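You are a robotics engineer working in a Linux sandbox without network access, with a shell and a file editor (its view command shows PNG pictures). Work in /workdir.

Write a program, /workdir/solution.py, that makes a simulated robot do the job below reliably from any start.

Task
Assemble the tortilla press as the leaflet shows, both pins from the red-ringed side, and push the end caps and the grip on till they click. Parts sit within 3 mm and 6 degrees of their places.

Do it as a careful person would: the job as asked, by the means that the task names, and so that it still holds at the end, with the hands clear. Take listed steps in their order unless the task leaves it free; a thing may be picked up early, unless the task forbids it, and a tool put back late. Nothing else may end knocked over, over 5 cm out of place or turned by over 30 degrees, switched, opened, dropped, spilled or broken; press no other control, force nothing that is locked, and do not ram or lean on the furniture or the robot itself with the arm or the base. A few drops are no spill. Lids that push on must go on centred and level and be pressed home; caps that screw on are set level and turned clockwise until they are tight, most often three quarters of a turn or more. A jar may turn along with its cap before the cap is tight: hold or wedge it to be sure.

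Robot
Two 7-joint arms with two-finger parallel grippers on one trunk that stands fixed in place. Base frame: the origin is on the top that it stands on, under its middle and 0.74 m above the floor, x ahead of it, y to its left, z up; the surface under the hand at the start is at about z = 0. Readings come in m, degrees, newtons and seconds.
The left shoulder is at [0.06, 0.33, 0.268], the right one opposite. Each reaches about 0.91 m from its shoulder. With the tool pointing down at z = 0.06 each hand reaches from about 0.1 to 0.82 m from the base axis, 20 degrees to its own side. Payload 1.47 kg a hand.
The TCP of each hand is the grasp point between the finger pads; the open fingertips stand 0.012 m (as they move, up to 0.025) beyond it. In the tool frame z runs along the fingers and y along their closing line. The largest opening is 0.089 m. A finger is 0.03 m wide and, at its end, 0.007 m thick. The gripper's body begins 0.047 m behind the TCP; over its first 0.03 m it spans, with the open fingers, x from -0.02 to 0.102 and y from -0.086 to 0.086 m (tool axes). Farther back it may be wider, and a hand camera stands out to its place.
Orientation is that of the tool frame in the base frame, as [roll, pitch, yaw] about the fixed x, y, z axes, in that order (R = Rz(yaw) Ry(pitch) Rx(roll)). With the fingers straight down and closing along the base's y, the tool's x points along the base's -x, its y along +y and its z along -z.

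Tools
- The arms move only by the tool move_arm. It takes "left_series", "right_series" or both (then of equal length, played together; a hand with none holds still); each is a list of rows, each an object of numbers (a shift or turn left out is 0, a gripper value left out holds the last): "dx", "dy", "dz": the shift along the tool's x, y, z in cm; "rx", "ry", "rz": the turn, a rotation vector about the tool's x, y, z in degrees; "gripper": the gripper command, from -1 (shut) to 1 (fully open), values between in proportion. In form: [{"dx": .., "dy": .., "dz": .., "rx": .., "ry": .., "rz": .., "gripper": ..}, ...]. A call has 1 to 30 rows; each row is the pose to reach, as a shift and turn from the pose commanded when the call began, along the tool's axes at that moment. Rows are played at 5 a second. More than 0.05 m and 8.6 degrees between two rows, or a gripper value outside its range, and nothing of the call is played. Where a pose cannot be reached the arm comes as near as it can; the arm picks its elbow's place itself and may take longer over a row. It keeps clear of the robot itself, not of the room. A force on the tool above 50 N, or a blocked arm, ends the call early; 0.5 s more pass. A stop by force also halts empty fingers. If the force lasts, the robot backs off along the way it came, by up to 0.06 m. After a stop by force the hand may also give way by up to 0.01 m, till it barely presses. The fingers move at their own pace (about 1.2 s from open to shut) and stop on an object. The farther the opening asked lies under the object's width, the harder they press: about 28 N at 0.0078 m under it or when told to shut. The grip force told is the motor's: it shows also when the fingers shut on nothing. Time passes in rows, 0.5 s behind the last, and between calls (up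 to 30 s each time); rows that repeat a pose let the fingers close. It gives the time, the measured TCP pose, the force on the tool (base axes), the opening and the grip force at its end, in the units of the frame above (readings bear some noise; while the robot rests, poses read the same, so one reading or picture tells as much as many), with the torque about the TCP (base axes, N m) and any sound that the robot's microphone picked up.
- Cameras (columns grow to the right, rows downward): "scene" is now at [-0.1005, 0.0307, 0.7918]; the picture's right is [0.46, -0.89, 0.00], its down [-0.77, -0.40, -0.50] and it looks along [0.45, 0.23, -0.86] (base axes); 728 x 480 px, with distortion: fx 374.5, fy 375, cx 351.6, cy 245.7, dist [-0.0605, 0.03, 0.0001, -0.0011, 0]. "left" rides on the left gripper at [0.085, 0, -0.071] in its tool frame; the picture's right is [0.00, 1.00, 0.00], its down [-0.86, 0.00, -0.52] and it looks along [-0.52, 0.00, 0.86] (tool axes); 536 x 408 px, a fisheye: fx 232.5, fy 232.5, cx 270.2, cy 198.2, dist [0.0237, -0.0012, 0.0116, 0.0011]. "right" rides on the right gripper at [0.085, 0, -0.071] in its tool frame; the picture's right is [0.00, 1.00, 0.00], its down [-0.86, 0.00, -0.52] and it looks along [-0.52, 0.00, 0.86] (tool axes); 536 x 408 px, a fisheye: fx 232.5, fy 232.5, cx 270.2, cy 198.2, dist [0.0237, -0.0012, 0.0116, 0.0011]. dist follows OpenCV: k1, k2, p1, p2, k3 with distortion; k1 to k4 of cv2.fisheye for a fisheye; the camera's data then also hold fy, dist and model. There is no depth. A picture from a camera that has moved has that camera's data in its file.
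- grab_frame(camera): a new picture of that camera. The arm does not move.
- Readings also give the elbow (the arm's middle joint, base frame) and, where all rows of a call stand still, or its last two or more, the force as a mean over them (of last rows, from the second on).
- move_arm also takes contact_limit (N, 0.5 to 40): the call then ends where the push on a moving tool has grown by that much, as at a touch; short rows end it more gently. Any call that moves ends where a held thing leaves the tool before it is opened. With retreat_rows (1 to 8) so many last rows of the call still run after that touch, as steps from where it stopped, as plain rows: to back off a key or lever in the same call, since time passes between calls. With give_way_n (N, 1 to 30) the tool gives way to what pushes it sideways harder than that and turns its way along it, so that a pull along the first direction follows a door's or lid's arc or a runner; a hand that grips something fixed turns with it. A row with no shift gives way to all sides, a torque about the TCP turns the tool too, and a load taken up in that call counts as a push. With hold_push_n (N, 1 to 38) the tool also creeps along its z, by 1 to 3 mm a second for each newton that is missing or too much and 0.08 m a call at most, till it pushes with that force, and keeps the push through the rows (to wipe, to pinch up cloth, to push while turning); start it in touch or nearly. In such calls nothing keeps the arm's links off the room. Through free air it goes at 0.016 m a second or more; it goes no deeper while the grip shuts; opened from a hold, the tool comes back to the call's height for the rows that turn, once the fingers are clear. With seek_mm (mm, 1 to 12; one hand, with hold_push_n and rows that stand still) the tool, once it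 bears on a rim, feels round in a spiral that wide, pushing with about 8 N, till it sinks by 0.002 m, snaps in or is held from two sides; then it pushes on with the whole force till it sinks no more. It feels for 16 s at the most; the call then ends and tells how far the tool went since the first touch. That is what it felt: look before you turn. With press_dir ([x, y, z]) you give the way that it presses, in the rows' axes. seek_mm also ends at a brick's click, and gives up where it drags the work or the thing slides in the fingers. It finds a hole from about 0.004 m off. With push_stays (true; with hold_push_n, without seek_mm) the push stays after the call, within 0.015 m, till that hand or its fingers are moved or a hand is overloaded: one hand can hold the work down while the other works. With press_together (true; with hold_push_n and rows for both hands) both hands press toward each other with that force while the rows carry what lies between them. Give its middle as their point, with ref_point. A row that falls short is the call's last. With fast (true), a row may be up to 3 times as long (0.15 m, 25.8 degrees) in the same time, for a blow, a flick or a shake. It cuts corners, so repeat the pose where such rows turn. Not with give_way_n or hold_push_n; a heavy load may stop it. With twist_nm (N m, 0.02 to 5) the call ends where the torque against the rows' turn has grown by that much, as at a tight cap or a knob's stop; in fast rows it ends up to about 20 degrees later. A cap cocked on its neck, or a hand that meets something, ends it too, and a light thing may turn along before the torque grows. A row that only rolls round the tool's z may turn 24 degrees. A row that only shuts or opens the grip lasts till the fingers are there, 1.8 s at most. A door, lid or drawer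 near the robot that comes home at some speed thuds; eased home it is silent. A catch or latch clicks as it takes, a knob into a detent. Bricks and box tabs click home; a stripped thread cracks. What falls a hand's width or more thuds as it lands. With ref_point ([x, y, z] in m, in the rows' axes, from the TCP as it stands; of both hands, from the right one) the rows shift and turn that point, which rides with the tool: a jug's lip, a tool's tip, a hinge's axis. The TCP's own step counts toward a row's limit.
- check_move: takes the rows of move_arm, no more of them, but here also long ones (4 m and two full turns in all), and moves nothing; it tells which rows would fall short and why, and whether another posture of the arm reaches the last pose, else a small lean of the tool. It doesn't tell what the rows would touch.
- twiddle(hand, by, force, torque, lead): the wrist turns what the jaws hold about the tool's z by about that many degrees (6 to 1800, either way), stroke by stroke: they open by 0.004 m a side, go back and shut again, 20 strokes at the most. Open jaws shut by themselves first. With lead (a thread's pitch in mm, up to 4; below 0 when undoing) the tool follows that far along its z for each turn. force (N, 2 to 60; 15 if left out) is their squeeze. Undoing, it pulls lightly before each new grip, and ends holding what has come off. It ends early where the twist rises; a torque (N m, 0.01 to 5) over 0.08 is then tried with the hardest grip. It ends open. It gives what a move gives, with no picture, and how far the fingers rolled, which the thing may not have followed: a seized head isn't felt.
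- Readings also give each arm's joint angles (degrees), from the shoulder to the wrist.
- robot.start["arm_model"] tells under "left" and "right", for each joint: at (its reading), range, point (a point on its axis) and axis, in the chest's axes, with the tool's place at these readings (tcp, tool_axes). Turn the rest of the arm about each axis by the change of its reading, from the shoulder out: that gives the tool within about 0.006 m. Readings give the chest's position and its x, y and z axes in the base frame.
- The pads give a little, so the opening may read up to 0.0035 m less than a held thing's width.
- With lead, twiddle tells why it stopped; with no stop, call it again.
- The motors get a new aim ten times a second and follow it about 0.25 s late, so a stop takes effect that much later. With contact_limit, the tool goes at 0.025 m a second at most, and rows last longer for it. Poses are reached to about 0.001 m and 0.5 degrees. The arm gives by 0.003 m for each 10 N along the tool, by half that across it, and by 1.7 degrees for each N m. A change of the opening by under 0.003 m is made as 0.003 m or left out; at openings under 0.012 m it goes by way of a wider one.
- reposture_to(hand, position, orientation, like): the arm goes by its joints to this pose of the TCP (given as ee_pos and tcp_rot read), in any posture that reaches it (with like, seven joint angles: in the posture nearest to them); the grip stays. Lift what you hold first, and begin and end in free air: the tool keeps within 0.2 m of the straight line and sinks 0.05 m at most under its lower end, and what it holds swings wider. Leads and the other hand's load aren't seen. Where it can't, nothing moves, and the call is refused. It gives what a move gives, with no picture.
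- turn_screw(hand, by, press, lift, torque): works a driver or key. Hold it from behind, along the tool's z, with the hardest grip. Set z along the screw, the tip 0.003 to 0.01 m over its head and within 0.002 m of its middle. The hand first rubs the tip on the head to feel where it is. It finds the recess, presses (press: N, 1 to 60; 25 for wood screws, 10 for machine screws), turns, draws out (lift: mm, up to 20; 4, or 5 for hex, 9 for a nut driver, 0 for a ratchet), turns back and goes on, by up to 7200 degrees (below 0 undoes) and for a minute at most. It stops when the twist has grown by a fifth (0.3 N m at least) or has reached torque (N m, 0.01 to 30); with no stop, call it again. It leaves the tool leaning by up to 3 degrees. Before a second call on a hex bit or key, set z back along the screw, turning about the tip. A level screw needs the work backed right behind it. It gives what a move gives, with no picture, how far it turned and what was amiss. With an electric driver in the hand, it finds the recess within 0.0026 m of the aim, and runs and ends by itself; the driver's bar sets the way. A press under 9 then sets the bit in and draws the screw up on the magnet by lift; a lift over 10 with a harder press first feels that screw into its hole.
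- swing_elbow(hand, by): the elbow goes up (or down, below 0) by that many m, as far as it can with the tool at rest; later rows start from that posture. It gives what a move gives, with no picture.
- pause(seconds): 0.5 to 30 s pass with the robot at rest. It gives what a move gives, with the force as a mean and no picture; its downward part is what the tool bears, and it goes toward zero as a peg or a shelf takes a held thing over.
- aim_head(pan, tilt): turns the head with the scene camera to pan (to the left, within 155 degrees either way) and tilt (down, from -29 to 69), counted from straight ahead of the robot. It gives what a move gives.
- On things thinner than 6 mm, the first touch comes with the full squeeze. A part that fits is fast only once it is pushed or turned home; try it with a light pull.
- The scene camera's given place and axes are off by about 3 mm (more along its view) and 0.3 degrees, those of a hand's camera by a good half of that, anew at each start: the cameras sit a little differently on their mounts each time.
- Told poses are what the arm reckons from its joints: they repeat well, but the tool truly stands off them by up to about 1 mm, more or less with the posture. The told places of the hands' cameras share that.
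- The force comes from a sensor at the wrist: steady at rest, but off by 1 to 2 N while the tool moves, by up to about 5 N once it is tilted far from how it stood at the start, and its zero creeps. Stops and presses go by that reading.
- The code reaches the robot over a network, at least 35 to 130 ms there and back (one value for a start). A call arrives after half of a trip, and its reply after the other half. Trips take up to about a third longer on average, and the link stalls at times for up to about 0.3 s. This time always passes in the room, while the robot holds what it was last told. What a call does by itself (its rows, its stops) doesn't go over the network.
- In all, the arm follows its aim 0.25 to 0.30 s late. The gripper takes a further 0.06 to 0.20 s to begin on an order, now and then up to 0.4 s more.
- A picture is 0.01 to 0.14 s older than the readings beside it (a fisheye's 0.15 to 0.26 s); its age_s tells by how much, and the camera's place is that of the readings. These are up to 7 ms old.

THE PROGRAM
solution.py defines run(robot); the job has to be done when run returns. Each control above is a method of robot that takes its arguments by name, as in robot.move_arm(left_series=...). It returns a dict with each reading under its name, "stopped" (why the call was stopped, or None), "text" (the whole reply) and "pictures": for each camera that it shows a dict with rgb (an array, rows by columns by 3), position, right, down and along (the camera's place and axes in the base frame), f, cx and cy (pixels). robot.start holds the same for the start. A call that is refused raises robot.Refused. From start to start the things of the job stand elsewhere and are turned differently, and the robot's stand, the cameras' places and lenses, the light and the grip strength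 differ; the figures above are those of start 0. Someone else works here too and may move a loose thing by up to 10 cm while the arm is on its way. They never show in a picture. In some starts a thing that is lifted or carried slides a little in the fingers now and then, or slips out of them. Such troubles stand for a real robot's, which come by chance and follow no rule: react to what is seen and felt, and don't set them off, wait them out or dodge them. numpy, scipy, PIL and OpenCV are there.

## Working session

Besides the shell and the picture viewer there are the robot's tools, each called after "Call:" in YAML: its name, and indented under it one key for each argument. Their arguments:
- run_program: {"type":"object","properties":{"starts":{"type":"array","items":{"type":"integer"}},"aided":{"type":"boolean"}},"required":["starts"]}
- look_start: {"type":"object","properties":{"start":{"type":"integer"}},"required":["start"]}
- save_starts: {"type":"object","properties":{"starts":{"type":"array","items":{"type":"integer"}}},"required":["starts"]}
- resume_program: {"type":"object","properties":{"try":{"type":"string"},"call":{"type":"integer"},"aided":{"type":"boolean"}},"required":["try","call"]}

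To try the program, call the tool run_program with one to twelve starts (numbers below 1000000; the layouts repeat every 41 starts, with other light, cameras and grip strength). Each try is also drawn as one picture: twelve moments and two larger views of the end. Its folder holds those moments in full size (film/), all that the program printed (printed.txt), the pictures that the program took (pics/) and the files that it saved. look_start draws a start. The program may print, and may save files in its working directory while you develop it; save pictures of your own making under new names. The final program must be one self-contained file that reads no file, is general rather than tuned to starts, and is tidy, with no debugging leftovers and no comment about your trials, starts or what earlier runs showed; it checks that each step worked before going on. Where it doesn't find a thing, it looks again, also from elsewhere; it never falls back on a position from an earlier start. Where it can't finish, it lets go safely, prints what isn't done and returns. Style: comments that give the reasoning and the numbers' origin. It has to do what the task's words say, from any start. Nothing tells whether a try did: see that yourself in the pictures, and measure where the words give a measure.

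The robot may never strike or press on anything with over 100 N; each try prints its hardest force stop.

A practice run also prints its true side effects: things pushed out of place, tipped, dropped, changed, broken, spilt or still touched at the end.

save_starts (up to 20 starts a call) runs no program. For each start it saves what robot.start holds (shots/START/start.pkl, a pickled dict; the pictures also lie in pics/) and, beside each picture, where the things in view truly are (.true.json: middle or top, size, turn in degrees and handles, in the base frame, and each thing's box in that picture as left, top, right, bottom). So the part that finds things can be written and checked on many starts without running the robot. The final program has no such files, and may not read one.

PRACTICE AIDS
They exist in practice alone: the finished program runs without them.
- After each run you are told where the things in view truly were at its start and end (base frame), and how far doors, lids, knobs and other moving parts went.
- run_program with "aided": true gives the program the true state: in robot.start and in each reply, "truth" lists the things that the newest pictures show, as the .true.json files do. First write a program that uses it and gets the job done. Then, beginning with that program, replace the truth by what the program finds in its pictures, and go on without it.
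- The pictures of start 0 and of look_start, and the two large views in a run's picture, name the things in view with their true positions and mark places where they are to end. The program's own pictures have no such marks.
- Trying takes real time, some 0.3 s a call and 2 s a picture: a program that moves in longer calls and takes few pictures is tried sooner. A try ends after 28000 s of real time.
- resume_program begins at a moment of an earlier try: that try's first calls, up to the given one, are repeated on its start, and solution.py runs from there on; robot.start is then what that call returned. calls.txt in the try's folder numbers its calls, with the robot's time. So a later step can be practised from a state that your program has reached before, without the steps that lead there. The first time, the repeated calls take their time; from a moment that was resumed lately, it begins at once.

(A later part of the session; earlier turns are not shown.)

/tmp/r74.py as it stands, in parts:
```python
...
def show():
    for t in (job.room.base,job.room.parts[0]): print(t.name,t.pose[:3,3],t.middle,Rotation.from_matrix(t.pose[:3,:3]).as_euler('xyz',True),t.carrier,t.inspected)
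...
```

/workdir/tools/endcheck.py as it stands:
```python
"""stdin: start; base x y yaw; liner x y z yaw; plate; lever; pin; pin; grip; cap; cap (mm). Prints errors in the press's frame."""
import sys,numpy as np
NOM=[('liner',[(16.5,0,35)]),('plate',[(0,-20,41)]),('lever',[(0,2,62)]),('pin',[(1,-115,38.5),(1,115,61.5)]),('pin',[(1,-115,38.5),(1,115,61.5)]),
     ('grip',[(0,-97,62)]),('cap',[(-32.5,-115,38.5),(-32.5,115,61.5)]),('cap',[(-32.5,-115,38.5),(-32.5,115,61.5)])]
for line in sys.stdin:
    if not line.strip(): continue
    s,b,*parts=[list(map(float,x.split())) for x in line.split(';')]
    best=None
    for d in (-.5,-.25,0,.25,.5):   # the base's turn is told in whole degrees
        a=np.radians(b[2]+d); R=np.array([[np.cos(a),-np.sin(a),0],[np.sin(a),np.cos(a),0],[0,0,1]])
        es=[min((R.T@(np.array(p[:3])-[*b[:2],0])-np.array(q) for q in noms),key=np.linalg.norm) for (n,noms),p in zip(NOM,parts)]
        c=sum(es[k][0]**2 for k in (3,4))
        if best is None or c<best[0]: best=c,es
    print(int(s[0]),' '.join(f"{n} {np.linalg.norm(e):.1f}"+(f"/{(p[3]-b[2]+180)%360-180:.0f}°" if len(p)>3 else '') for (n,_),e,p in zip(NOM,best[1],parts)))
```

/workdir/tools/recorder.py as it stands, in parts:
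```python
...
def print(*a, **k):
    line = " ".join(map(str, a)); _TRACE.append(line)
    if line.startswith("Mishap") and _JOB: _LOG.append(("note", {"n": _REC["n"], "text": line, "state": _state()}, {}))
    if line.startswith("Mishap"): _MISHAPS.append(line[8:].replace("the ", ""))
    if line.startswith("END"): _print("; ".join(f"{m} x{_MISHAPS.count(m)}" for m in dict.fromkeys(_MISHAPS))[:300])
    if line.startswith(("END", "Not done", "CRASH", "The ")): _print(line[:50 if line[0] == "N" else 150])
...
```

Call:
run_program:
  starts: [361,362,363,364,365,366,367,368,369,370,371,372]
  aided: false

```text
start 361: the program ran to its end; ended at 558 s after 315 calls; force stops 0; side effects: none; picture: runs/045_start361/film.png
truly, at the start (base frame, m): tortilla press base middle [0.292, 0.258, 0.036], turned -81.0 degrees; press liner middle [0.268, 0.047, 0.011], turned -176.0 degrees; pressing plate middle [0.1, 0.485, 0.013], turned -92.0 degrees; press lever middle [0.39, 0.532, 0.008], turned -91.0 degrees; press pin middle [0.314, -0.134, 0.02], turned -15.0 degrees; press pin middle [0.371, -0.149, 0.02], turned 165.0 degrees; lever grip middle [0.242, 0.703, 0.011], turned -97.0 degrees; end cap middle [0.094, 0.016, 0.01], turned -94.0 degrees; end cap middle [0.199, -0.148, 0.01], turned -68.0 degrees; leaflet middle [0.572, 0.235, 0.133], turned -87.0 degrees; pin rest middle [0.344, -0.135, 0.011], turned -105.0 degrees
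truly, at the end (base frame, m): tortilla press base middle [0.339, 0.136, 0.036], turned -81.0 degrees; press liner middle [0.341, 0.121, 0.035], turned -81.0 degrees; pressing plate middle [0.319, 0.133, 0.041], turned -81.0 degrees; press lever middle [0.34, 0.136, 0.062], turned -81.0 degrees; press pin middle [0.226, 0.118, 0.038], turned 9.0 degrees; press pin middle [0.453, 0.152, 0.061], turned -171.0 degrees; lever grip middle [0.243, 0.121, 0.062], turned -81.0 degrees; end cap middle [0.448, 0.185, 0.061], turned -171.0 degrees; end cap middle [0.22, 0.151, 0.038], turned 9.0 degrees; pin rest middle [0.344, -0.135, 0.011], turned -106.0 degrees; leaflet middle [0.572, 0.235, 0.133], turned -87.0 degrees; stove front left knob middle [0.086, -0.485, 0.117], turned to 180.0 degrees (shut 180.0, open 0.0)
truly, parts that move: stove front left knob turns from 180 (shut) to 0 (open) degrees: 180 at the start, 180 to 180 on the way, 180 at the end
Mishap: the plate isn't quite in its place
Done: the press is assembled.

start 362: the program ran to its end; ended at 462 s after 272 calls; force stops 0; side effects: none; picture: runs/045_start362/film.png
truly, at the start (base frame, m): tortilla press base middle [0.393, -0.155, 0.036], turned -89.0 degrees; press liner middle [0.413, -0.351, 0.011], turned 174.0 degrees; pressing plate middle [0.179, 0.063, 0.013], turned 175.0 degrees; press lever middle [0.485, 0.182, 0.008], turned -110.0 degrees; press pin middle [0.513, -0.508, 0.02], turned -31.0 degrees; press pin middle [0.563, -0.539, 0.02], turned 149.0 degrees; lever grip middle [0.473, 0.272, 0.011], turned -72.0 degrees; end cap middle [0.186, -0.401, 0.01], turned -82.0 degrees; end cap middle [0.252, -0.512, 0.01], turned -92.0 degrees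; leaflet middle [0.678, -0.195, 0.133], turned -90.0 degrees; pin rest middle [0.541, -0.518, 0.011], turned -121.0 degrees
truly, at the end (base frame, m): tortilla press base middle [0.397, -0.155, 0.036], turned -89.0 degrees; press liner middle [0.397, -0.17, 0.035], turned -89.0 degrees; pressing plate middle [0.376, -0.156, 0.041], turned -89.0 degrees; press lever middle [0.399, -0.155, 0.062], turned -89.0 degrees; press pin middle [0.282, -0.158, 0.039], turned 1.0 degrees; press pin middle [0.512, -0.155, 0.062], turned -178.0 degrees; lever grip middle [0.3, -0.157, 0.062], turned -89.0 degrees; end cap middle [0.512, -0.121, 0.062], turned -5.0 degrees; end cap middle [0.281, -0.124, 0.039], turned 1.0 degrees; pin rest middle [0.541, -0.518, 0.011], turned -122.0 degrees; leaflet middle [0.678, -0.195, 0.133], turned -90.0 degrees
truly, parts that move: stove front left knob turns from 180 (shut) to 0 (open) degrees: 180 at the start, 180 to 180 on the way, 180 at the end
Done: the press is assembled.

start 363: the program ran to its end; ended at 420 s after 264 calls; force stops 0; side effects: none; picture: runs/045_start363/film.png
truly, at the start (base frame, m): tortilla press base middle [0.437, -0.269, 0.036], turned -93.0 degrees; press liner middle [0.347, -0.462, 0.011], turned 179.0 degrees; pressing plate middle [0.348, -0.05, 0.013], turned -80.0 degrees; press lever middle [0.347, 0.096, 0.008], turned -84.0 degrees; press pin middle [0.379, -0.602, 0.02], turned -2.0 degrees; press pin middle [0.438, -0.603, 0.02], turned 178.0 degrees; lever grip middle [0.311, 0.186, 0.011], turned -62.0 degrees; end cap middle [0.24, -0.598, 0.01], turned -126.0 degrees; end cap middle [0.286, -0.598, 0.01], turned -123.0 degrees; stove front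 left knob middle [0.186, -0.985, 0.117], turned to 180.0 degrees (shut 180.0, open 0.0); leaflet middle [0.684, -0.25, 0.133], turned -90.0 degrees; pin rest middle [0.408, -0.596, 0.011], turned -92.0 degrees
truly, at the end (base frame, m): tortilla press base middle [0.439, -0.269, 0.036], turned -93.0 degrees; press liner middle [0.437, -0.285, 0.035], turned -92.0 degrees; pressing plate middle [0.418, -0.268, 0.041], turned -93.0 degrees; press lever middle [0.441, -0.269, 0.062], turned -93.0 degrees; press pin middle [0.324, -0.266, 0.038], turned -3.0 degrees; press pin middle [0.554, -0.276, 0.062], turned 179.0 degrees; lever grip middle [0.342, -0.265, 0.062], turned -93.0 degrees; end cap middle [0.556, -0.242, 0.062], turned -175.0 degrees; end cap middle [0.325, -0.232, 0.038], turned -3.0 degrees; leaflet middle [0.684, -0.25, 0.133], turned -90.0 degrees; pin rest middle [0.408, -0.596, 0.011], turned -92.0 degrees
truly, parts that move: stove front left knob turns from 180 (shut) to 0 (open) degrees: 180 at the start, 180 to 180 on the way, 180 at the end
Done: the press is assembled.

start 364: the program ran to its end; ended at 462 s after 287 calls; force stops 0; side effects: none; picture: runs/045_start364/film.png
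truly, at the start (base frame, m): tortilla press base middle [0.375, -0.276, 0.036], turned -90.0 degrees; press liner middle [0.405, -0.469, 0.011], turned -180.0 degrees; pressing plate middle [0.409, -0.062, 0.013], turned 96.0 degrees; press lever middle [0.293, 0.101, 0.008], turned -96.0 degrees; press pin middle [0.455, -0.62, 0.02], turned 6.0 degrees; press pin middle [0.514, -0.614, 0.02], turned -174.0 degrees; lever grip middle [0.502, 0.131, 0.011], turned -68.0 degrees; end cap middle [0.266, -0.613, 0.01], turned -73.0 degrees; end cap middle [0.219, -0.61, 0.01], turned -56.0 degrees; leaflet middle [0.65, -0.233, 0.133], turned -94.0 degrees; stove front left knob middle [0.186, -0.985, 0.117], turned to 180.0 degrees (shut 180.0, open 0.0)
truly, at the end (base frame, m): tortilla press base middle [0.377, -0.275, 0.036], turned -90.0 degrees; press liner middle [0.378, -0.291, 0.035], turned -90.0 degrees; pressing plate middle [0.357, -0.275, 0.041], turned -90.0 degrees; press lever middle [0.378, -0.275, 0.062], turned -90.0 degrees; press pin middle [0.262, -0.276, 0.038], turned 0.0 degrees; press pin middle [0.492, -0.276, 0.062], turned -180.0 degrees; lever grip middle [0.28, -0.275, 0.062], turned -90.0 degrees; end cap middle [0.262, -0.243, 0.038], turned -180.0 degrees; end cap middle [0.492, -0.243, 0.062], turned -180.0 degrees; leaflet middle [0.65, -0.233, 0.133], turned -94.0 degrees
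truly, parts that move: stove front left knob turns from 180 (shut) to 0 (open) degrees: 180 at the start, 180 to 180 on the way, 180 at the end
Done: the press is assembled.

start 365: the program ran to its end; ended at 456 s after 280 calls; force stops 0; side effects: none; picture: runs/045_start365/film.png
truly, at the start (base frame, m): tortilla press base middle [0.401, -0.162, 0.036], turned -86.0 degrees; press liner middle [0.391, -0.367, 0.011], turned 178.0 degrees; pressing plate middle [0.234, 0.059, 0.013], turned -180.0 degrees; press lever middle [0.305, 0.195, 0.008], turned -86.0 degrees; press pin middle [0.421, -0.521, 0.02], turned -1.0 degrees; press pin middle [0.48, -0.522, 0.02], turned 180.0 degrees; lever grip middle [0.465, 0.303, 0.011], turned -125.0 degrees; end cap middle [0.253, -0.451, 0.01], turned -118.0 degrees; end cap middle [0.188, -0.428, 0.01], turned -64.0 degrees; pin rest middle [0.451, -0.515, 0.011], turned -91.0 degrees; leaflet middle [0.665, -0.171, 0.133], turned -93.0 degrees
truly, at the end (base frame, m): tortilla press base middle [0.405, -0.162, 0.036], turned -87.0 degrees; press liner middle [0.405, -0.178, 0.035], turned -87.0 degrees; pressing plate middle [0.385, -0.163, 0.041], turned -87.0 degrees; press lever middle [0.407, -0.161, 0.062], turned -87.0 degrees; press pin middle [0.52, -0.157, 0.062], turned 3.0 degrees; press pin middle [0.29, -0.17, 0.038], turned -177.0 degrees; lever grip middle [0.308, -0.167, 0.062], turned -87.0 degrees; end cap middle [0.288, -0.136, 0.038], turned 3.0 degrees; end cap middle [0.518, -0.123, 0.062], turned 1.0 degrees; pin rest middle [0.45, -0.515, 0.011], turned -91.0 degrees; leaflet middle [0.665, -0.171, 0.133], turned -93.0 degrees
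truly, parts that move: stove front left knob turns from 180 (shut) to 0 (open) degrees: 180 at the start, 180 to 180 on the way, 180 at the end
Done: the press is assembled.

start 366: the program ran to its end; ended at 540 s after 310 calls; force stops 0; side effects: none; picture: runs/045_start366/film.png
truly, at the start (base frame, m): tortilla press base middle [0.34, 0.246, 0.036], turned -92.0 degrees; press liner middle [0.282, 0.043, 0.011], turned -179.0 degrees; pressing plate middle [0.256, 0.479, 0.013], turned -92.0 degrees; press lever middle [0.219, 0.593, 0.008], turned -90.0 degrees; press pin middle [0.386, -0.146, 0.02], turned 37.0 degrees; press pin middle [0.433, -0.11, 0.02], turned -142.0 degrees; lever grip middle [0.225, 0.674, 0.011], turned -117.0 degrees; end cap middle [0.115, 0.05, 0.01], turned -78.0 degrees; end cap middle [0.29, -0.145, 0.01], turned -114.0 degrees; leaflet middle [0.584, 0.25, 0.133], turned -90.0 degrees; pin rest middle [0.405, -0.123, 0.011], turned -53.0 degrees
truly, at the end (base frame, m): tortilla press base middle [0.343, 0.127, 0.036], turned -94.0 degrees; press liner middle [0.341, 0.112, 0.035], turned -94.0 degrees; pressing plate middle [0.323, 0.128, 0.041], turned -94.0 degrees; press lever middle [0.344, 0.127, 0.062], turned -94.0 degrees; press pin middle [0.458, 0.118, 0.061], turned -4.0 degrees; press pin middle [0.228, 0.133, 0.038], turned 176.0 degrees; lever grip middle [0.246, 0.134, 0.062], turned -94.0 degrees; end cap middle [0.23, 0.166, 0.038], turned 176.0 degrees; pin rest middle [0.405, -0.123, 0.011], turned -53.0 degrees; leaflet middle [0.584, 0.25, 0.133], turned -90.0 degrees
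truly, parts that move: stove front left knob turns from 180 (shut) to 0 (open) degrees: 180 at the start, 180 to 180 on the way, 180 at the end
Done: the press is assembled.

start 367: the program ran to its end; ended at 566 s after 327 calls; force stops 0; side effects: none; picture: runs/045_start367/film.png
truly, at the start (base frame, m): tortilla press base middle [0.323, 0.257, 0.036], turned -89.0 degrees; press liner middle [0.293, 0.038, 0.011], turned -179.0 degrees; pressing plate middle [0.313, 0.476, 0.013], turned 83.0 degrees; press lever middle [0.263, 0.597, 0.008], turned -90.0 degrees; press pin middle [0.332, -0.096, 0.02], turned -38.0 degrees; press pin middle [0.379, -0.132, 0.02], turned 142.0 degrees; lever grip middle [0.361, 0.676, 0.011], turned -80.0 degrees; end cap middle [0.127, -0.048, 0.01], turned -130.0 degrees; end cap middle [0.231, -0.117, 0.01], turned -62.0 degrees; pin rest middle [0.36, -0.109, 0.011], turned -128.0 degrees; leaflet middle [0.584, 0.25, 0.133], turned -90.0 degrees
truly, at the end (base frame, m): tortilla press base middle [0.292, 0.179, 0.036], turned -59.0 degrees; press liner middle [0.3, 0.165, 0.035], turned -59.0 degrees; pressing plate middle [0.274, 0.168, 0.041], turned -59.0 degrees; press lever middle [0.292, 0.179, 0.062], turned -59.0 degrees; press pin middle [0.194, 0.118, 0.038], turned 31.0 degrees; lever grip middle [0.208, 0.128, 0.062], turned -59.0 degrees; end cap middle [0.373, 0.266, 0.062], turned 10.0 degrees; end cap middle [0.177, 0.147, 0.038], turned 31.0 degrees; pin rest middle [0.359, -0.109, 0.011], turned -128.0 degrees; stove front left knob middle [0.086, -0.485, 0.117], turned to 180.0 degrees (shut 180.0, open 0.0)
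truly, parts that move: stove front left knob turns from 180 (shut) to 0 (open) degrees: 180 at the start, 180 to 180 on the way, 180 at the end
Done: the press is assembled.

start 368: the program ran to its end; ended at 549 s after 319 calls; force stops 0; side effects: none; picture: runs/045_start368/film.png
truly, at the start (base frame, m): tortilla press base middle [0.331, -0.061, 0.036], turned 90.0 degrees; press liner middle [0.414, -0.268, 0.011], turned -179.0 degrees; pressing plate middle [0.446, 0.169, 0.013], turned -79.0 degrees; press lever middle [0.379, 0.322, 0.008], turned -89.0 degrees; press pin middle [0.369, -0.409, 0.02], turned -15.0 degrees; press pin middle [0.426, -0.424, 0.02], turned 165.0 degrees; lever grip middle [0.499, 0.382, 0.011], turned -80.0 degrees; end cap middle [0.214, -0.328, 0.01], turned -85.0 degrees; end cap middle [0.2, -0.412, 0.01], turned -126.0 degrees; pin rest middle [0.399, -0.41, 0.011], turned -105.0 degrees; leaflet middle [0.684, -0.05, 0.133], turned -90.0 degrees
truly, at the end (base frame, m): tortilla press base middle [0.328, -0.063, 0.036], turned 91.0 degrees; press liner middle [0.329, -0.047, 0.035], turned 91.0 degrees; pressing plate middle [0.349, -0.063, 0.041], turned 91.0 degrees; press lever middle [0.326, -0.063, 0.062], turned 91.0 degrees; press pin middle [0.213, -0.063, 0.062], turned 178.0 degrees; press pin middle [0.443, -0.06, 0.038], turned 1.0 degrees; lever grip middle [0.425, -0.062, 0.062], turned 91.0 degrees; end cap middle [0.213, -0.097, 0.062], turned 160.0 degrees; end cap middle [0.444, -0.094, 0.038], turned 1.0 degrees; pin rest middle [0.4, -0.41, 0.011], turned -105.0 degrees; leaflet middle [0.684, -0.05, 0.133], turned -90.0 degrees
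truly, parts that move: stove front left knob turns from 180 (shut) to 0 (open) degrees: 180 at the start, 180 to 180 on the way, 180 at the end
Done: the press is assembled.

start 369: the program ran to its end; ended at 421 s after 254 calls; force stops 0; side effects: none; picture: runs/045_start369/film.png
truly, at the start (base frame, m): tortilla press base middle [0.356, 0.252, 0.036], turned -88.0 degrees; press liner middle [0.331, 0.042, 0.011], turned -176.0 degrees; pressing plate middle [0.391, 0.467, 0.013], turned -179.0 degrees; press lever middle [0.352, 0.607, 0.008], turned -90.0 degrees; press pin middle [0.525, -0.005, 0.02], turned -11.0 degrees; press pin middle [0.583, -0.016, 0.02], turned 169.0 degrees; lever grip middle [0.416, 0.666, 0.011], turned -70.0 degrees; end cap middle [0.393, -0.125, 0.01], turned -118.0 degrees; end cap middle [0.185, -0.05, 0.01], turned -69.0 degrees; pin rest middle [0.555, -0.004, 0.011], turned -101.0 degrees; leaflet middle [0.645, 0.292, 0.133], turned -92.0 degrees
truly, at the end (base frame, m): tortilla press base middle [0.362, 0.251, 0.036], turned -89.0 degrees; press liner middle [0.361, 0.235, 0.035], turned -89.0 degrees; pressing plate middle [0.341, 0.251, 0.041], turned -89.0 degrees; press lever middle [0.363, 0.251, 0.062], turned -89.0 degrees; press pin middle [0.477, 0.252, 0.062], turned 1.0 degrees; press pin middle [0.247, 0.248, 0.039], turned -179.0 degrees; lever grip middle [0.264, 0.249, 0.062], turned -89.0 degrees; end cap middle [0.476, 0.286, 0.062], turned -179.0 degrees; end cap middle [0.246, 0.282, 0.039], turned 1.0 degrees; pin rest middle [0.555, -0.004, 0.011], turned -101.0 degrees; leaflet middle [0.645, 0.292, 0.133], turned -92.0 degrees
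truly, parts that move: stove front left knob turns from 180 (shut) to 0 (open) degrees: 180 at the start, 180 to 180 on the way, 180 at the end
Done: the press is assembled.

start 370: the program ran to its end; ended at 493 s after 302 calls; force stops 0; side effects: none; picture: runs/045_start370/film.png
truly, at the start (base frame, m): tortilla press base middle [0.396, -0.132, 0.036], turned -43.0 degrees; press liner middle [0.529, -0.263, 0.011], turned -135.0 degrees; pressing plate middle [0.168, -0.044, 0.013], turned -42.0 degrees; press lever middle [0.146, 0.127, 0.008], turned -50.0 degrees; press pin middle [0.631, -0.353, 0.02], turned 30.0 degrees; press pin middle [0.683, -0.323, 0.02], turned -150.0 degrees; lever grip middle [0.053, 0.19, 0.011], turned -27.0 degrees; end cap middle [0.414, -0.424, 0.01], turned -79.0 degrees; end cap middle [0.614, -0.477, 0.01], turned -32.0 degrees; leaflet middle [0.573, 0.087, 0.133], turned -42.0 degrees; pin rest middle [0.654, -0.332, 0.011], turned -60.0 degrees
truly, at the end (base frame, m): tortilla press base middle [0.398, -0.13, 0.036], turned -43.0 degrees; press liner middle [0.41, -0.141, 0.035], turned -43.0 degrees; pressing plate middle [0.384, -0.144, 0.041], turned -43.0 degrees; press lever middle [0.399, -0.129, 0.062], turned -43.0 degrees; press pin middle [0.479, -0.047, 0.061], turned 47.0 degrees; press pin middle [0.32, -0.214, 0.038], turned -133.0 degrees; lever grip middle [0.331, -0.201, 0.062], turned -43.0 degrees; end cap middle [0.296, -0.191, 0.038], turned -133.0 degrees; end cap middle [0.454, -0.024, 0.061], turned 47.0 degrees; leaflet middle [0.573, 0.087, 0.133], turned -42.0 degrees
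truly, parts that move: stove front left knob turns from 180 (shut) to 0 (open) degrees: 180 at the start, 180 to 180 on the way, 180 at the end
Done: the press is assembled.

start 371: the program ran to its end; ended at 387 s after 248 calls; force stops 0; side effects: none; picture: runs/045_start371/film.png
truly, at the start (base frame, m): tortilla press base middle [0.376, -0.168, 0.036], turned -89.0 degrees; press liner middle [0.369, -0.363, 0.011], turned 177.0 degrees; pressing plate middle [0.434, 0.072, 0.013], turned -98.0 degrees; press lever middle [0.506, 0.208, 0.008], turned -92.0 degrees; press pin middle [0.425, -0.505, 0.02], turned -34.0 degrees; press pin middle [0.473, -0.538, 0.02], turned 146.0 degrees; lever grip middle [0.322, 0.216, 0.011], turned -75.0 degrees; end cap middle [0.205, -0.358, 0.01], turned -59.0 degrees; end cap middle [0.221, -0.502, 0.01], turned -80.0 degrees; stove front left knob middle [0.186, -0.885, 0.117], turned to 180.0 degrees (shut 180.0, open 0.0); leaflet middle [0.664, -0.151, 0.133], turned -91.0 degrees; pin rest middle [0.453, -0.516, 0.011], turned -124.0 degrees
truly, at the end (base frame, m): tortilla press base middle [0.38, -0.168, 0.036], turned -89.0 degrees; press liner middle [0.38, -0.184, 0.035], turned -89.0 degrees; pressing plate middle [0.36, -0.168, 0.041], turned -89.0 degrees; press lever middle [0.382, -0.168, 0.062], turned -89.0 degrees; press pin middle [0.496, -0.168, 0.062], turned -1.0 degrees; press pin middle [0.265, -0.171, 0.038], turned -179.0 degrees; lever grip middle [0.283, -0.17, 0.062], turned -89.0 degrees; end cap middle [0.265, -0.138, 0.038], turned 1.0 degrees; end cap middle [0.495, -0.134, 0.062], turned -175.0 degrees; pin rest middle [0.453, -0.516, 0.011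], turned -124.0 degrees; leaflet middle [0.664, -0.151, 0.133], turned -91.0 degrees
truly, parts that move: stove front left knob turns from 180 (shut) to 0 (open) degrees: 180 at the start, 180 to 180 on the way, 180 at the end
Done: the press is assembled.

start 372: the program ran to its end; ended at 632 s after 363 calls; force stops 0; side effects: none; picture: runs/045_start372/film.png
truly, at the start (base frame, m): tortilla press base middle [0.308, -0.265, 0.036], turned -91.0 degrees; press liner middle [0.306, -0.454, 0.011], turned 180.0 degrees; pressing plate middle [0.245, -0.045, 0.013], turned 78.0 degrees; press lever middle [0.244, 0.103, 0.008], turned -82.0 degrees; press pin middle [0.321, -0.622, 0.02], turned 12.0 degrees; press pin middle [0.379, -0.61, 0.02], turned -168.0 degrees; lever grip middle [0.387, 0.162, 0.011], turned -98.0 degrees; end cap middle [0.171, -0.605, 0.01], turned -88.0 degrees; end cap middle [0.112, -0.623, 0.01], turned -107.0 degrees; leaflet middle [0.566, -0.113, 0.133], turned -90.0 degrees; stove front left knob middle [0.086, -0.985, 0.117], turned to 180.0 degrees (shut 180.0, open 0.0)
truly, at the end (base frame, m): tortilla press base middle [0.312, -0.19, 0.036], turned -119.0 degrees; press liner middle [0.303, -0.205, 0.035], turned -118.0 degrees; pressing plate middle [0.294, -0.181, 0.041], turned -119.0 degrees; press lever middle [0.314, -0.191, 0.062], turned -119.0 degrees; press pin middle [0.412, -0.247, 0.062], turned -31.0 degrees; press pin middle [0.21, -0.136, 0.039], turned 151.0 degrees; lever grip middle [0.227, -0.143, 0.062], turned -119.0 degrees; end cap middle [0.226, -0.106, 0.039], turned -29.0 degrees; end cap middle [0.429, -0.218, 0.062], turned 178.0 degrees; leaflet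 middle [0.566, -0.113, 0.133], turned -90.0 degrees
truly, parts that move: stove front left knob turns from 180 (shut) to 0 (open) degrees: 180 at the start, 180 to 180 on the way, 180 at the end
Done: the press is assembled.
```

```bash
cd /workdir && cp solution.py exp/final_v3.py && python3 tools/endcheck.py <<'E'
361; 339 136 -81; 341 121 35 -81; 319 133 41 -81; 340 136 62 -81; 226 118 38; 453 152 61; 243 121 62 -81; 448 185 61; 220 151 38
362; 397 -155 -89; 397 -170 35 -89; 376 -156 41 -89; 399 -155 62 -89; 282 -158 39; 512 -155 62; 300 -157 62 -89; 512 -121 62; 281 -124 39
363; 439 -269 -93; 437 -285 35 -92; 418 -268 41 -93; 441 -269 62 -93; 324 -266 38; 554 -276 62; 342 -265 62 -93; 556 -242 62; 325 -232 38
364; 377 -275 -90; 378 -291 35 -90; 357 -275 41 -90; 378 -275 62 -90; 262 -276 38; 492 -276 62; 280 -275 62 -90; 262 -243 38; 492 -243 62
365; 405 -162 -87; 405 -178 35 -87; 385 -163 41 -87; 407 -161 62 -87; 520 -157 62; 290 -170 38; 308 -167 62 -87; 288 -136 38; 518 -123 62
366; 343 127 -94; 341 112 35 -94; 323 128 41 -94; 344 127 62 -94; 458 118 61; 228 133 38; 246 134 62 -94; 230 166 38
367; 292 179 -59; 300 165 35 -59; 274 168 41 -59; 292 179 62 -59; 194 118 38; 194 118 38; 208 128 62 -59; 373 266 62; 177 147 38
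368; 328 -63 91; 329 -47 35 91; 349 -63 41 91; 326 -63 62 91; 213 -63 62; 443 -60 38; 425 -62 62 91; 213 -97 62; 444 -94 38
369; 362 251 -89; 361 235 35 -89; 341 251 41 -89; 363 251 62 -89; 477 252 62; 247 248 39; 264 249 62 -89; 476 286 62; 246 282 39
370; 398 -130 -43; 410 -141 35 -43; 384 -144 41 -43; 399 -129 62 -43; 479 -47 61; 320 -214 38; 331 -201 62 -43; 296 -191 38; 454 -24 61
371; 380 -168 -89; 380 -184 35 -89; 360 -168 41 -89; 382 -168 62 -89; 496 -168 62; 265 -171 38; 283 -170 62 -89; 265 -138 38; 495 -134 62
372; 312 -190 -119; 303 -205 35 -118; 294 -181 41 -119; 314 -191 62 -119; 412 -247 62; 210 -136 39; 227 -143 62 -119; 226 -106 39; 429 -218 62
E
echo "(367: second pin not listed; first entered twice as a placeholder)"; ls runs/045_start366/pics | tail -6;  ls runs/045_start367/pics | tail -6
```

```text
361 liner 1.4/0° plate 0.2/0° lever 1.0/0° pin 0.8 pin 0.5 grip 0.7/0° cap 0.5 cap 0.7
362 liner 1.5/0° plate 1.2/0° lever 0.0/0° pin 0.7 pin 0.7 grip 0.7/0° cap 0.7 cap 0.8
363 liner 1.4/1° plate 1.0/0° lever 0.1/0° pin 1.1 pin 1.1 grip 0.2/0° cap 1.0 cap 0.9
364 liner 1.1/0° plate 0.0/0° lever 1.0/0° pin 0.5 pin 0.5 grip 0.0/0° cap 0.7 cap 0.7
365 liner 1.0/0° plate 0.1/0° lever 0.9/0° pin 0.7 pin 0.7 grip 0.5/0° cap 0.6 cap 0.5
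366 liner 1.7/0° plate 0.3/0° lever 1.0/0° pin 0.8 pin 0.7 grip 0.7/0° cap 1.1
367 liner 0.6/0° plate 1.1/0° lever 2.0/0° pin 0.7 pin 0.7 grip 1.3/0° cap 0.9 cap 0.6
368 liner 1.3/0° plate 1.0/0° lever 0.0/0° pin 0.7 pin 0.7 grip 0.3/0° cap 0.7 cap 0.8
369 liner 1.4/0° plate 1.1/0° lever 1.0/0° pin 0.5 pin 0.5 grip 1.1/0° cap 0.8 cap 0.8
370 liner 0.4/0° plate 0.6/0° lever 0.6/0° pin 1.3 pin 0.7 grip 0.7/0° cap 0.9 cap 0.7
371 liner 0.5/0° plate 0.3/0° lever 0.0/0° pin 1.2 pin 0.7 grip 0.7/0° cap 1.2 cap 0.7
372 liner 1.2/1° plate 0.8/0° lever 0.2/0° pin 1.0 pin 1.0 grip 0.3/0° cap 1.0 cap 1.4
(367: second pin not listed; first entered twice as a placeholder)
337_left.json
337_left.png
341_left.json
341_left.png
349_left.json
349_left.png
342_left.json
342_left.png
360_left.json
360_left.png
366_left.json
366_left.png
```

View /workdir/runs/045_start366/film.png

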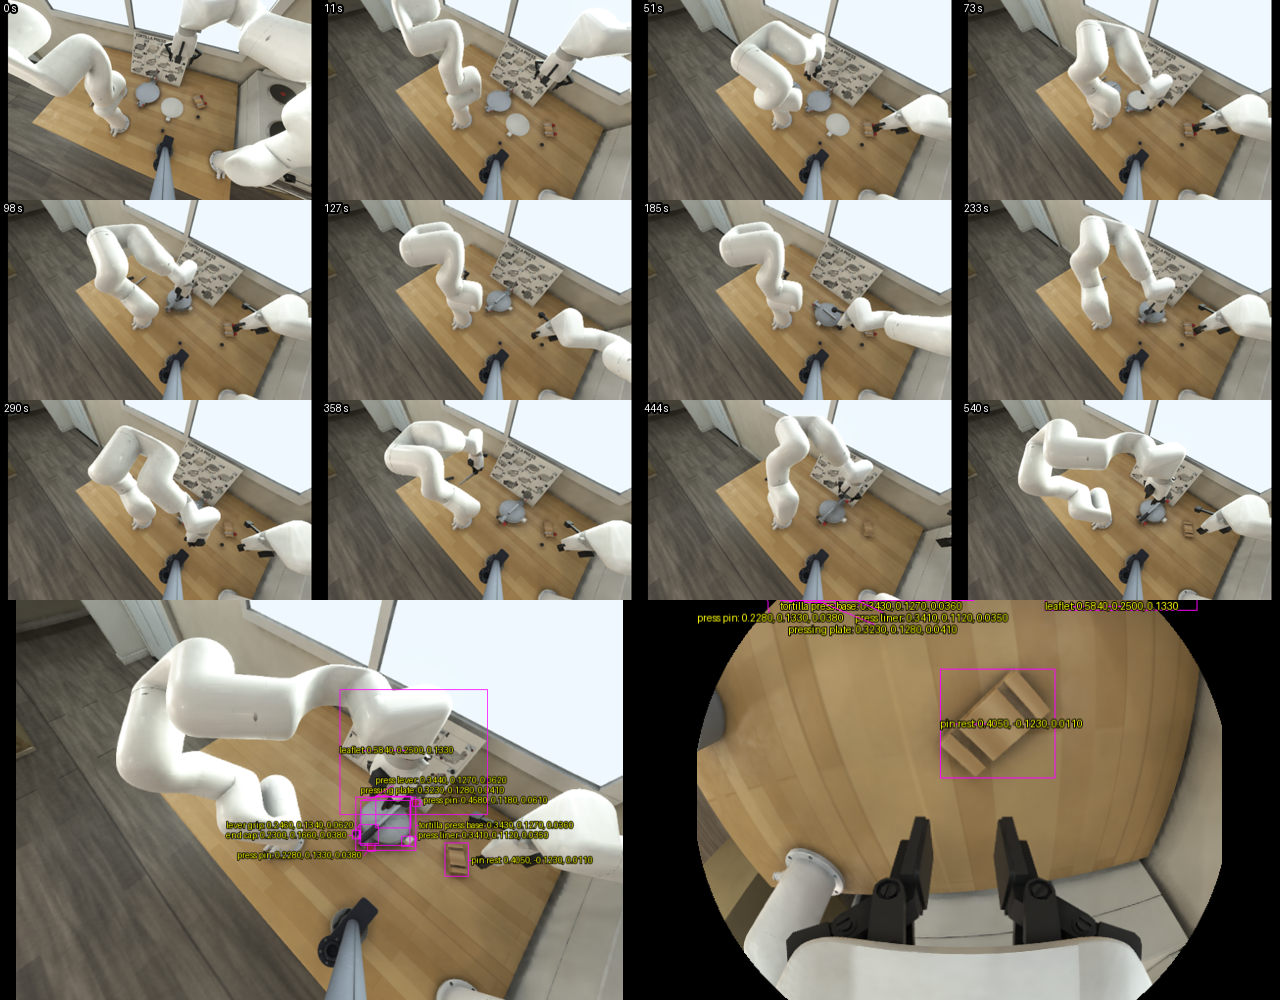

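View /workdir/runs/045_start367/film.png

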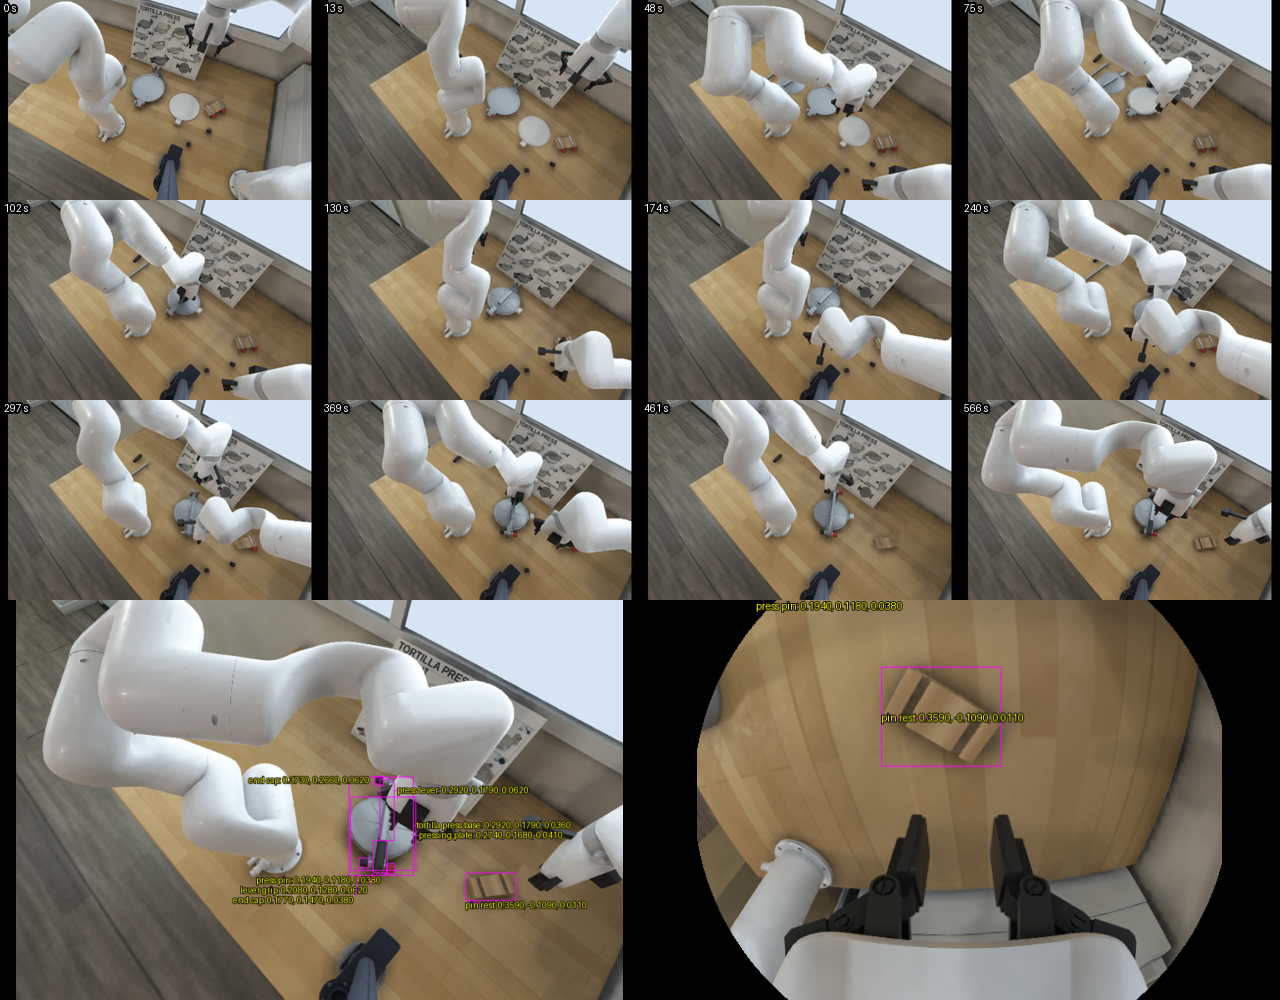

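```bash
cd /workdir && python3 - <<'E'
from PIL import Image
import glob
rows=[]
for r in ('045_start366','045_start367','044_start360'):
    fs=sorted(glob.glob(f'runs/{r}/pics/*_left.png')+glob.glob(f'runs/{r}/pics/*_right.png'))[-2:]
    print(fs); rows.append([Image.open(f).convert('RGB') for f in fs])
W,H=rows[0][0].size
im=Image.new('RGB',(3*W,2*H))
for i,r in enumerate(rows):
    for j,p in enumerate(r): im.paste(p,(i*W,j*H))
im.save('/tmp/show.png')
E
```

```text
['runs/045_start366/pics/341_left.png', 'runs/045_start366/pics/349_left.png']
['runs/045_start367/pics/360_left.png', 'runs/045_start367/pics/366_left.png']
['runs/044_start360/pics/346_left.png', 'runs/044_start360/pics/353_left.png']
```

View /tmp/show.png

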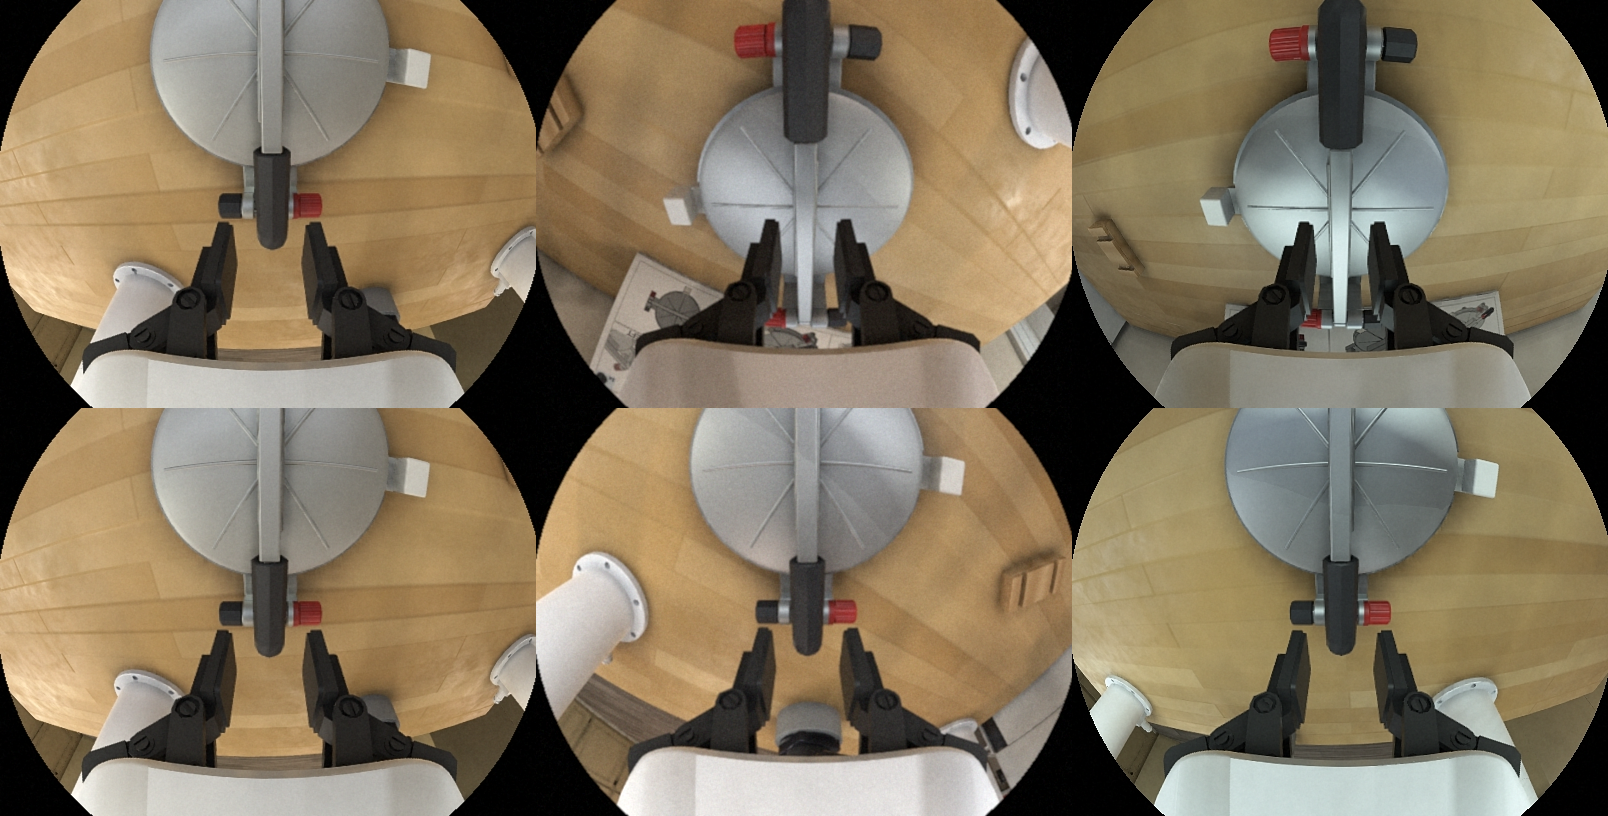

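```bash
cd /workdir && python3 - <<'E'
from PIL import Image
import glob
r='045_start366'
fs=sorted(glob.glob(f'runs/{r}/pics/*_left.png')+glob.glob(f'runs/{r}/pics/*_right.png'))[-8:-2]
print(fs); ims=[Image.open(f).convert('RGB') for f in fs]
W,H=ims[0].size
im=Image.new('RGB',(3*W,2*H))
for i,p in enumerate(ims): im.paste(p,(i%3*W,i//3*H))
im.save('/tmp/show.png')
E
```

```text
['runs/045_start366/pics/300_left.png', 'runs/045_start366/pics/311_left.png', 'runs/045_start366/pics/313_left.png', 'runs/045_start366/pics/318_right.png', 'runs/045_start366/pics/323_left.png', 'runs/045_start366/pics/337_left.png']
```

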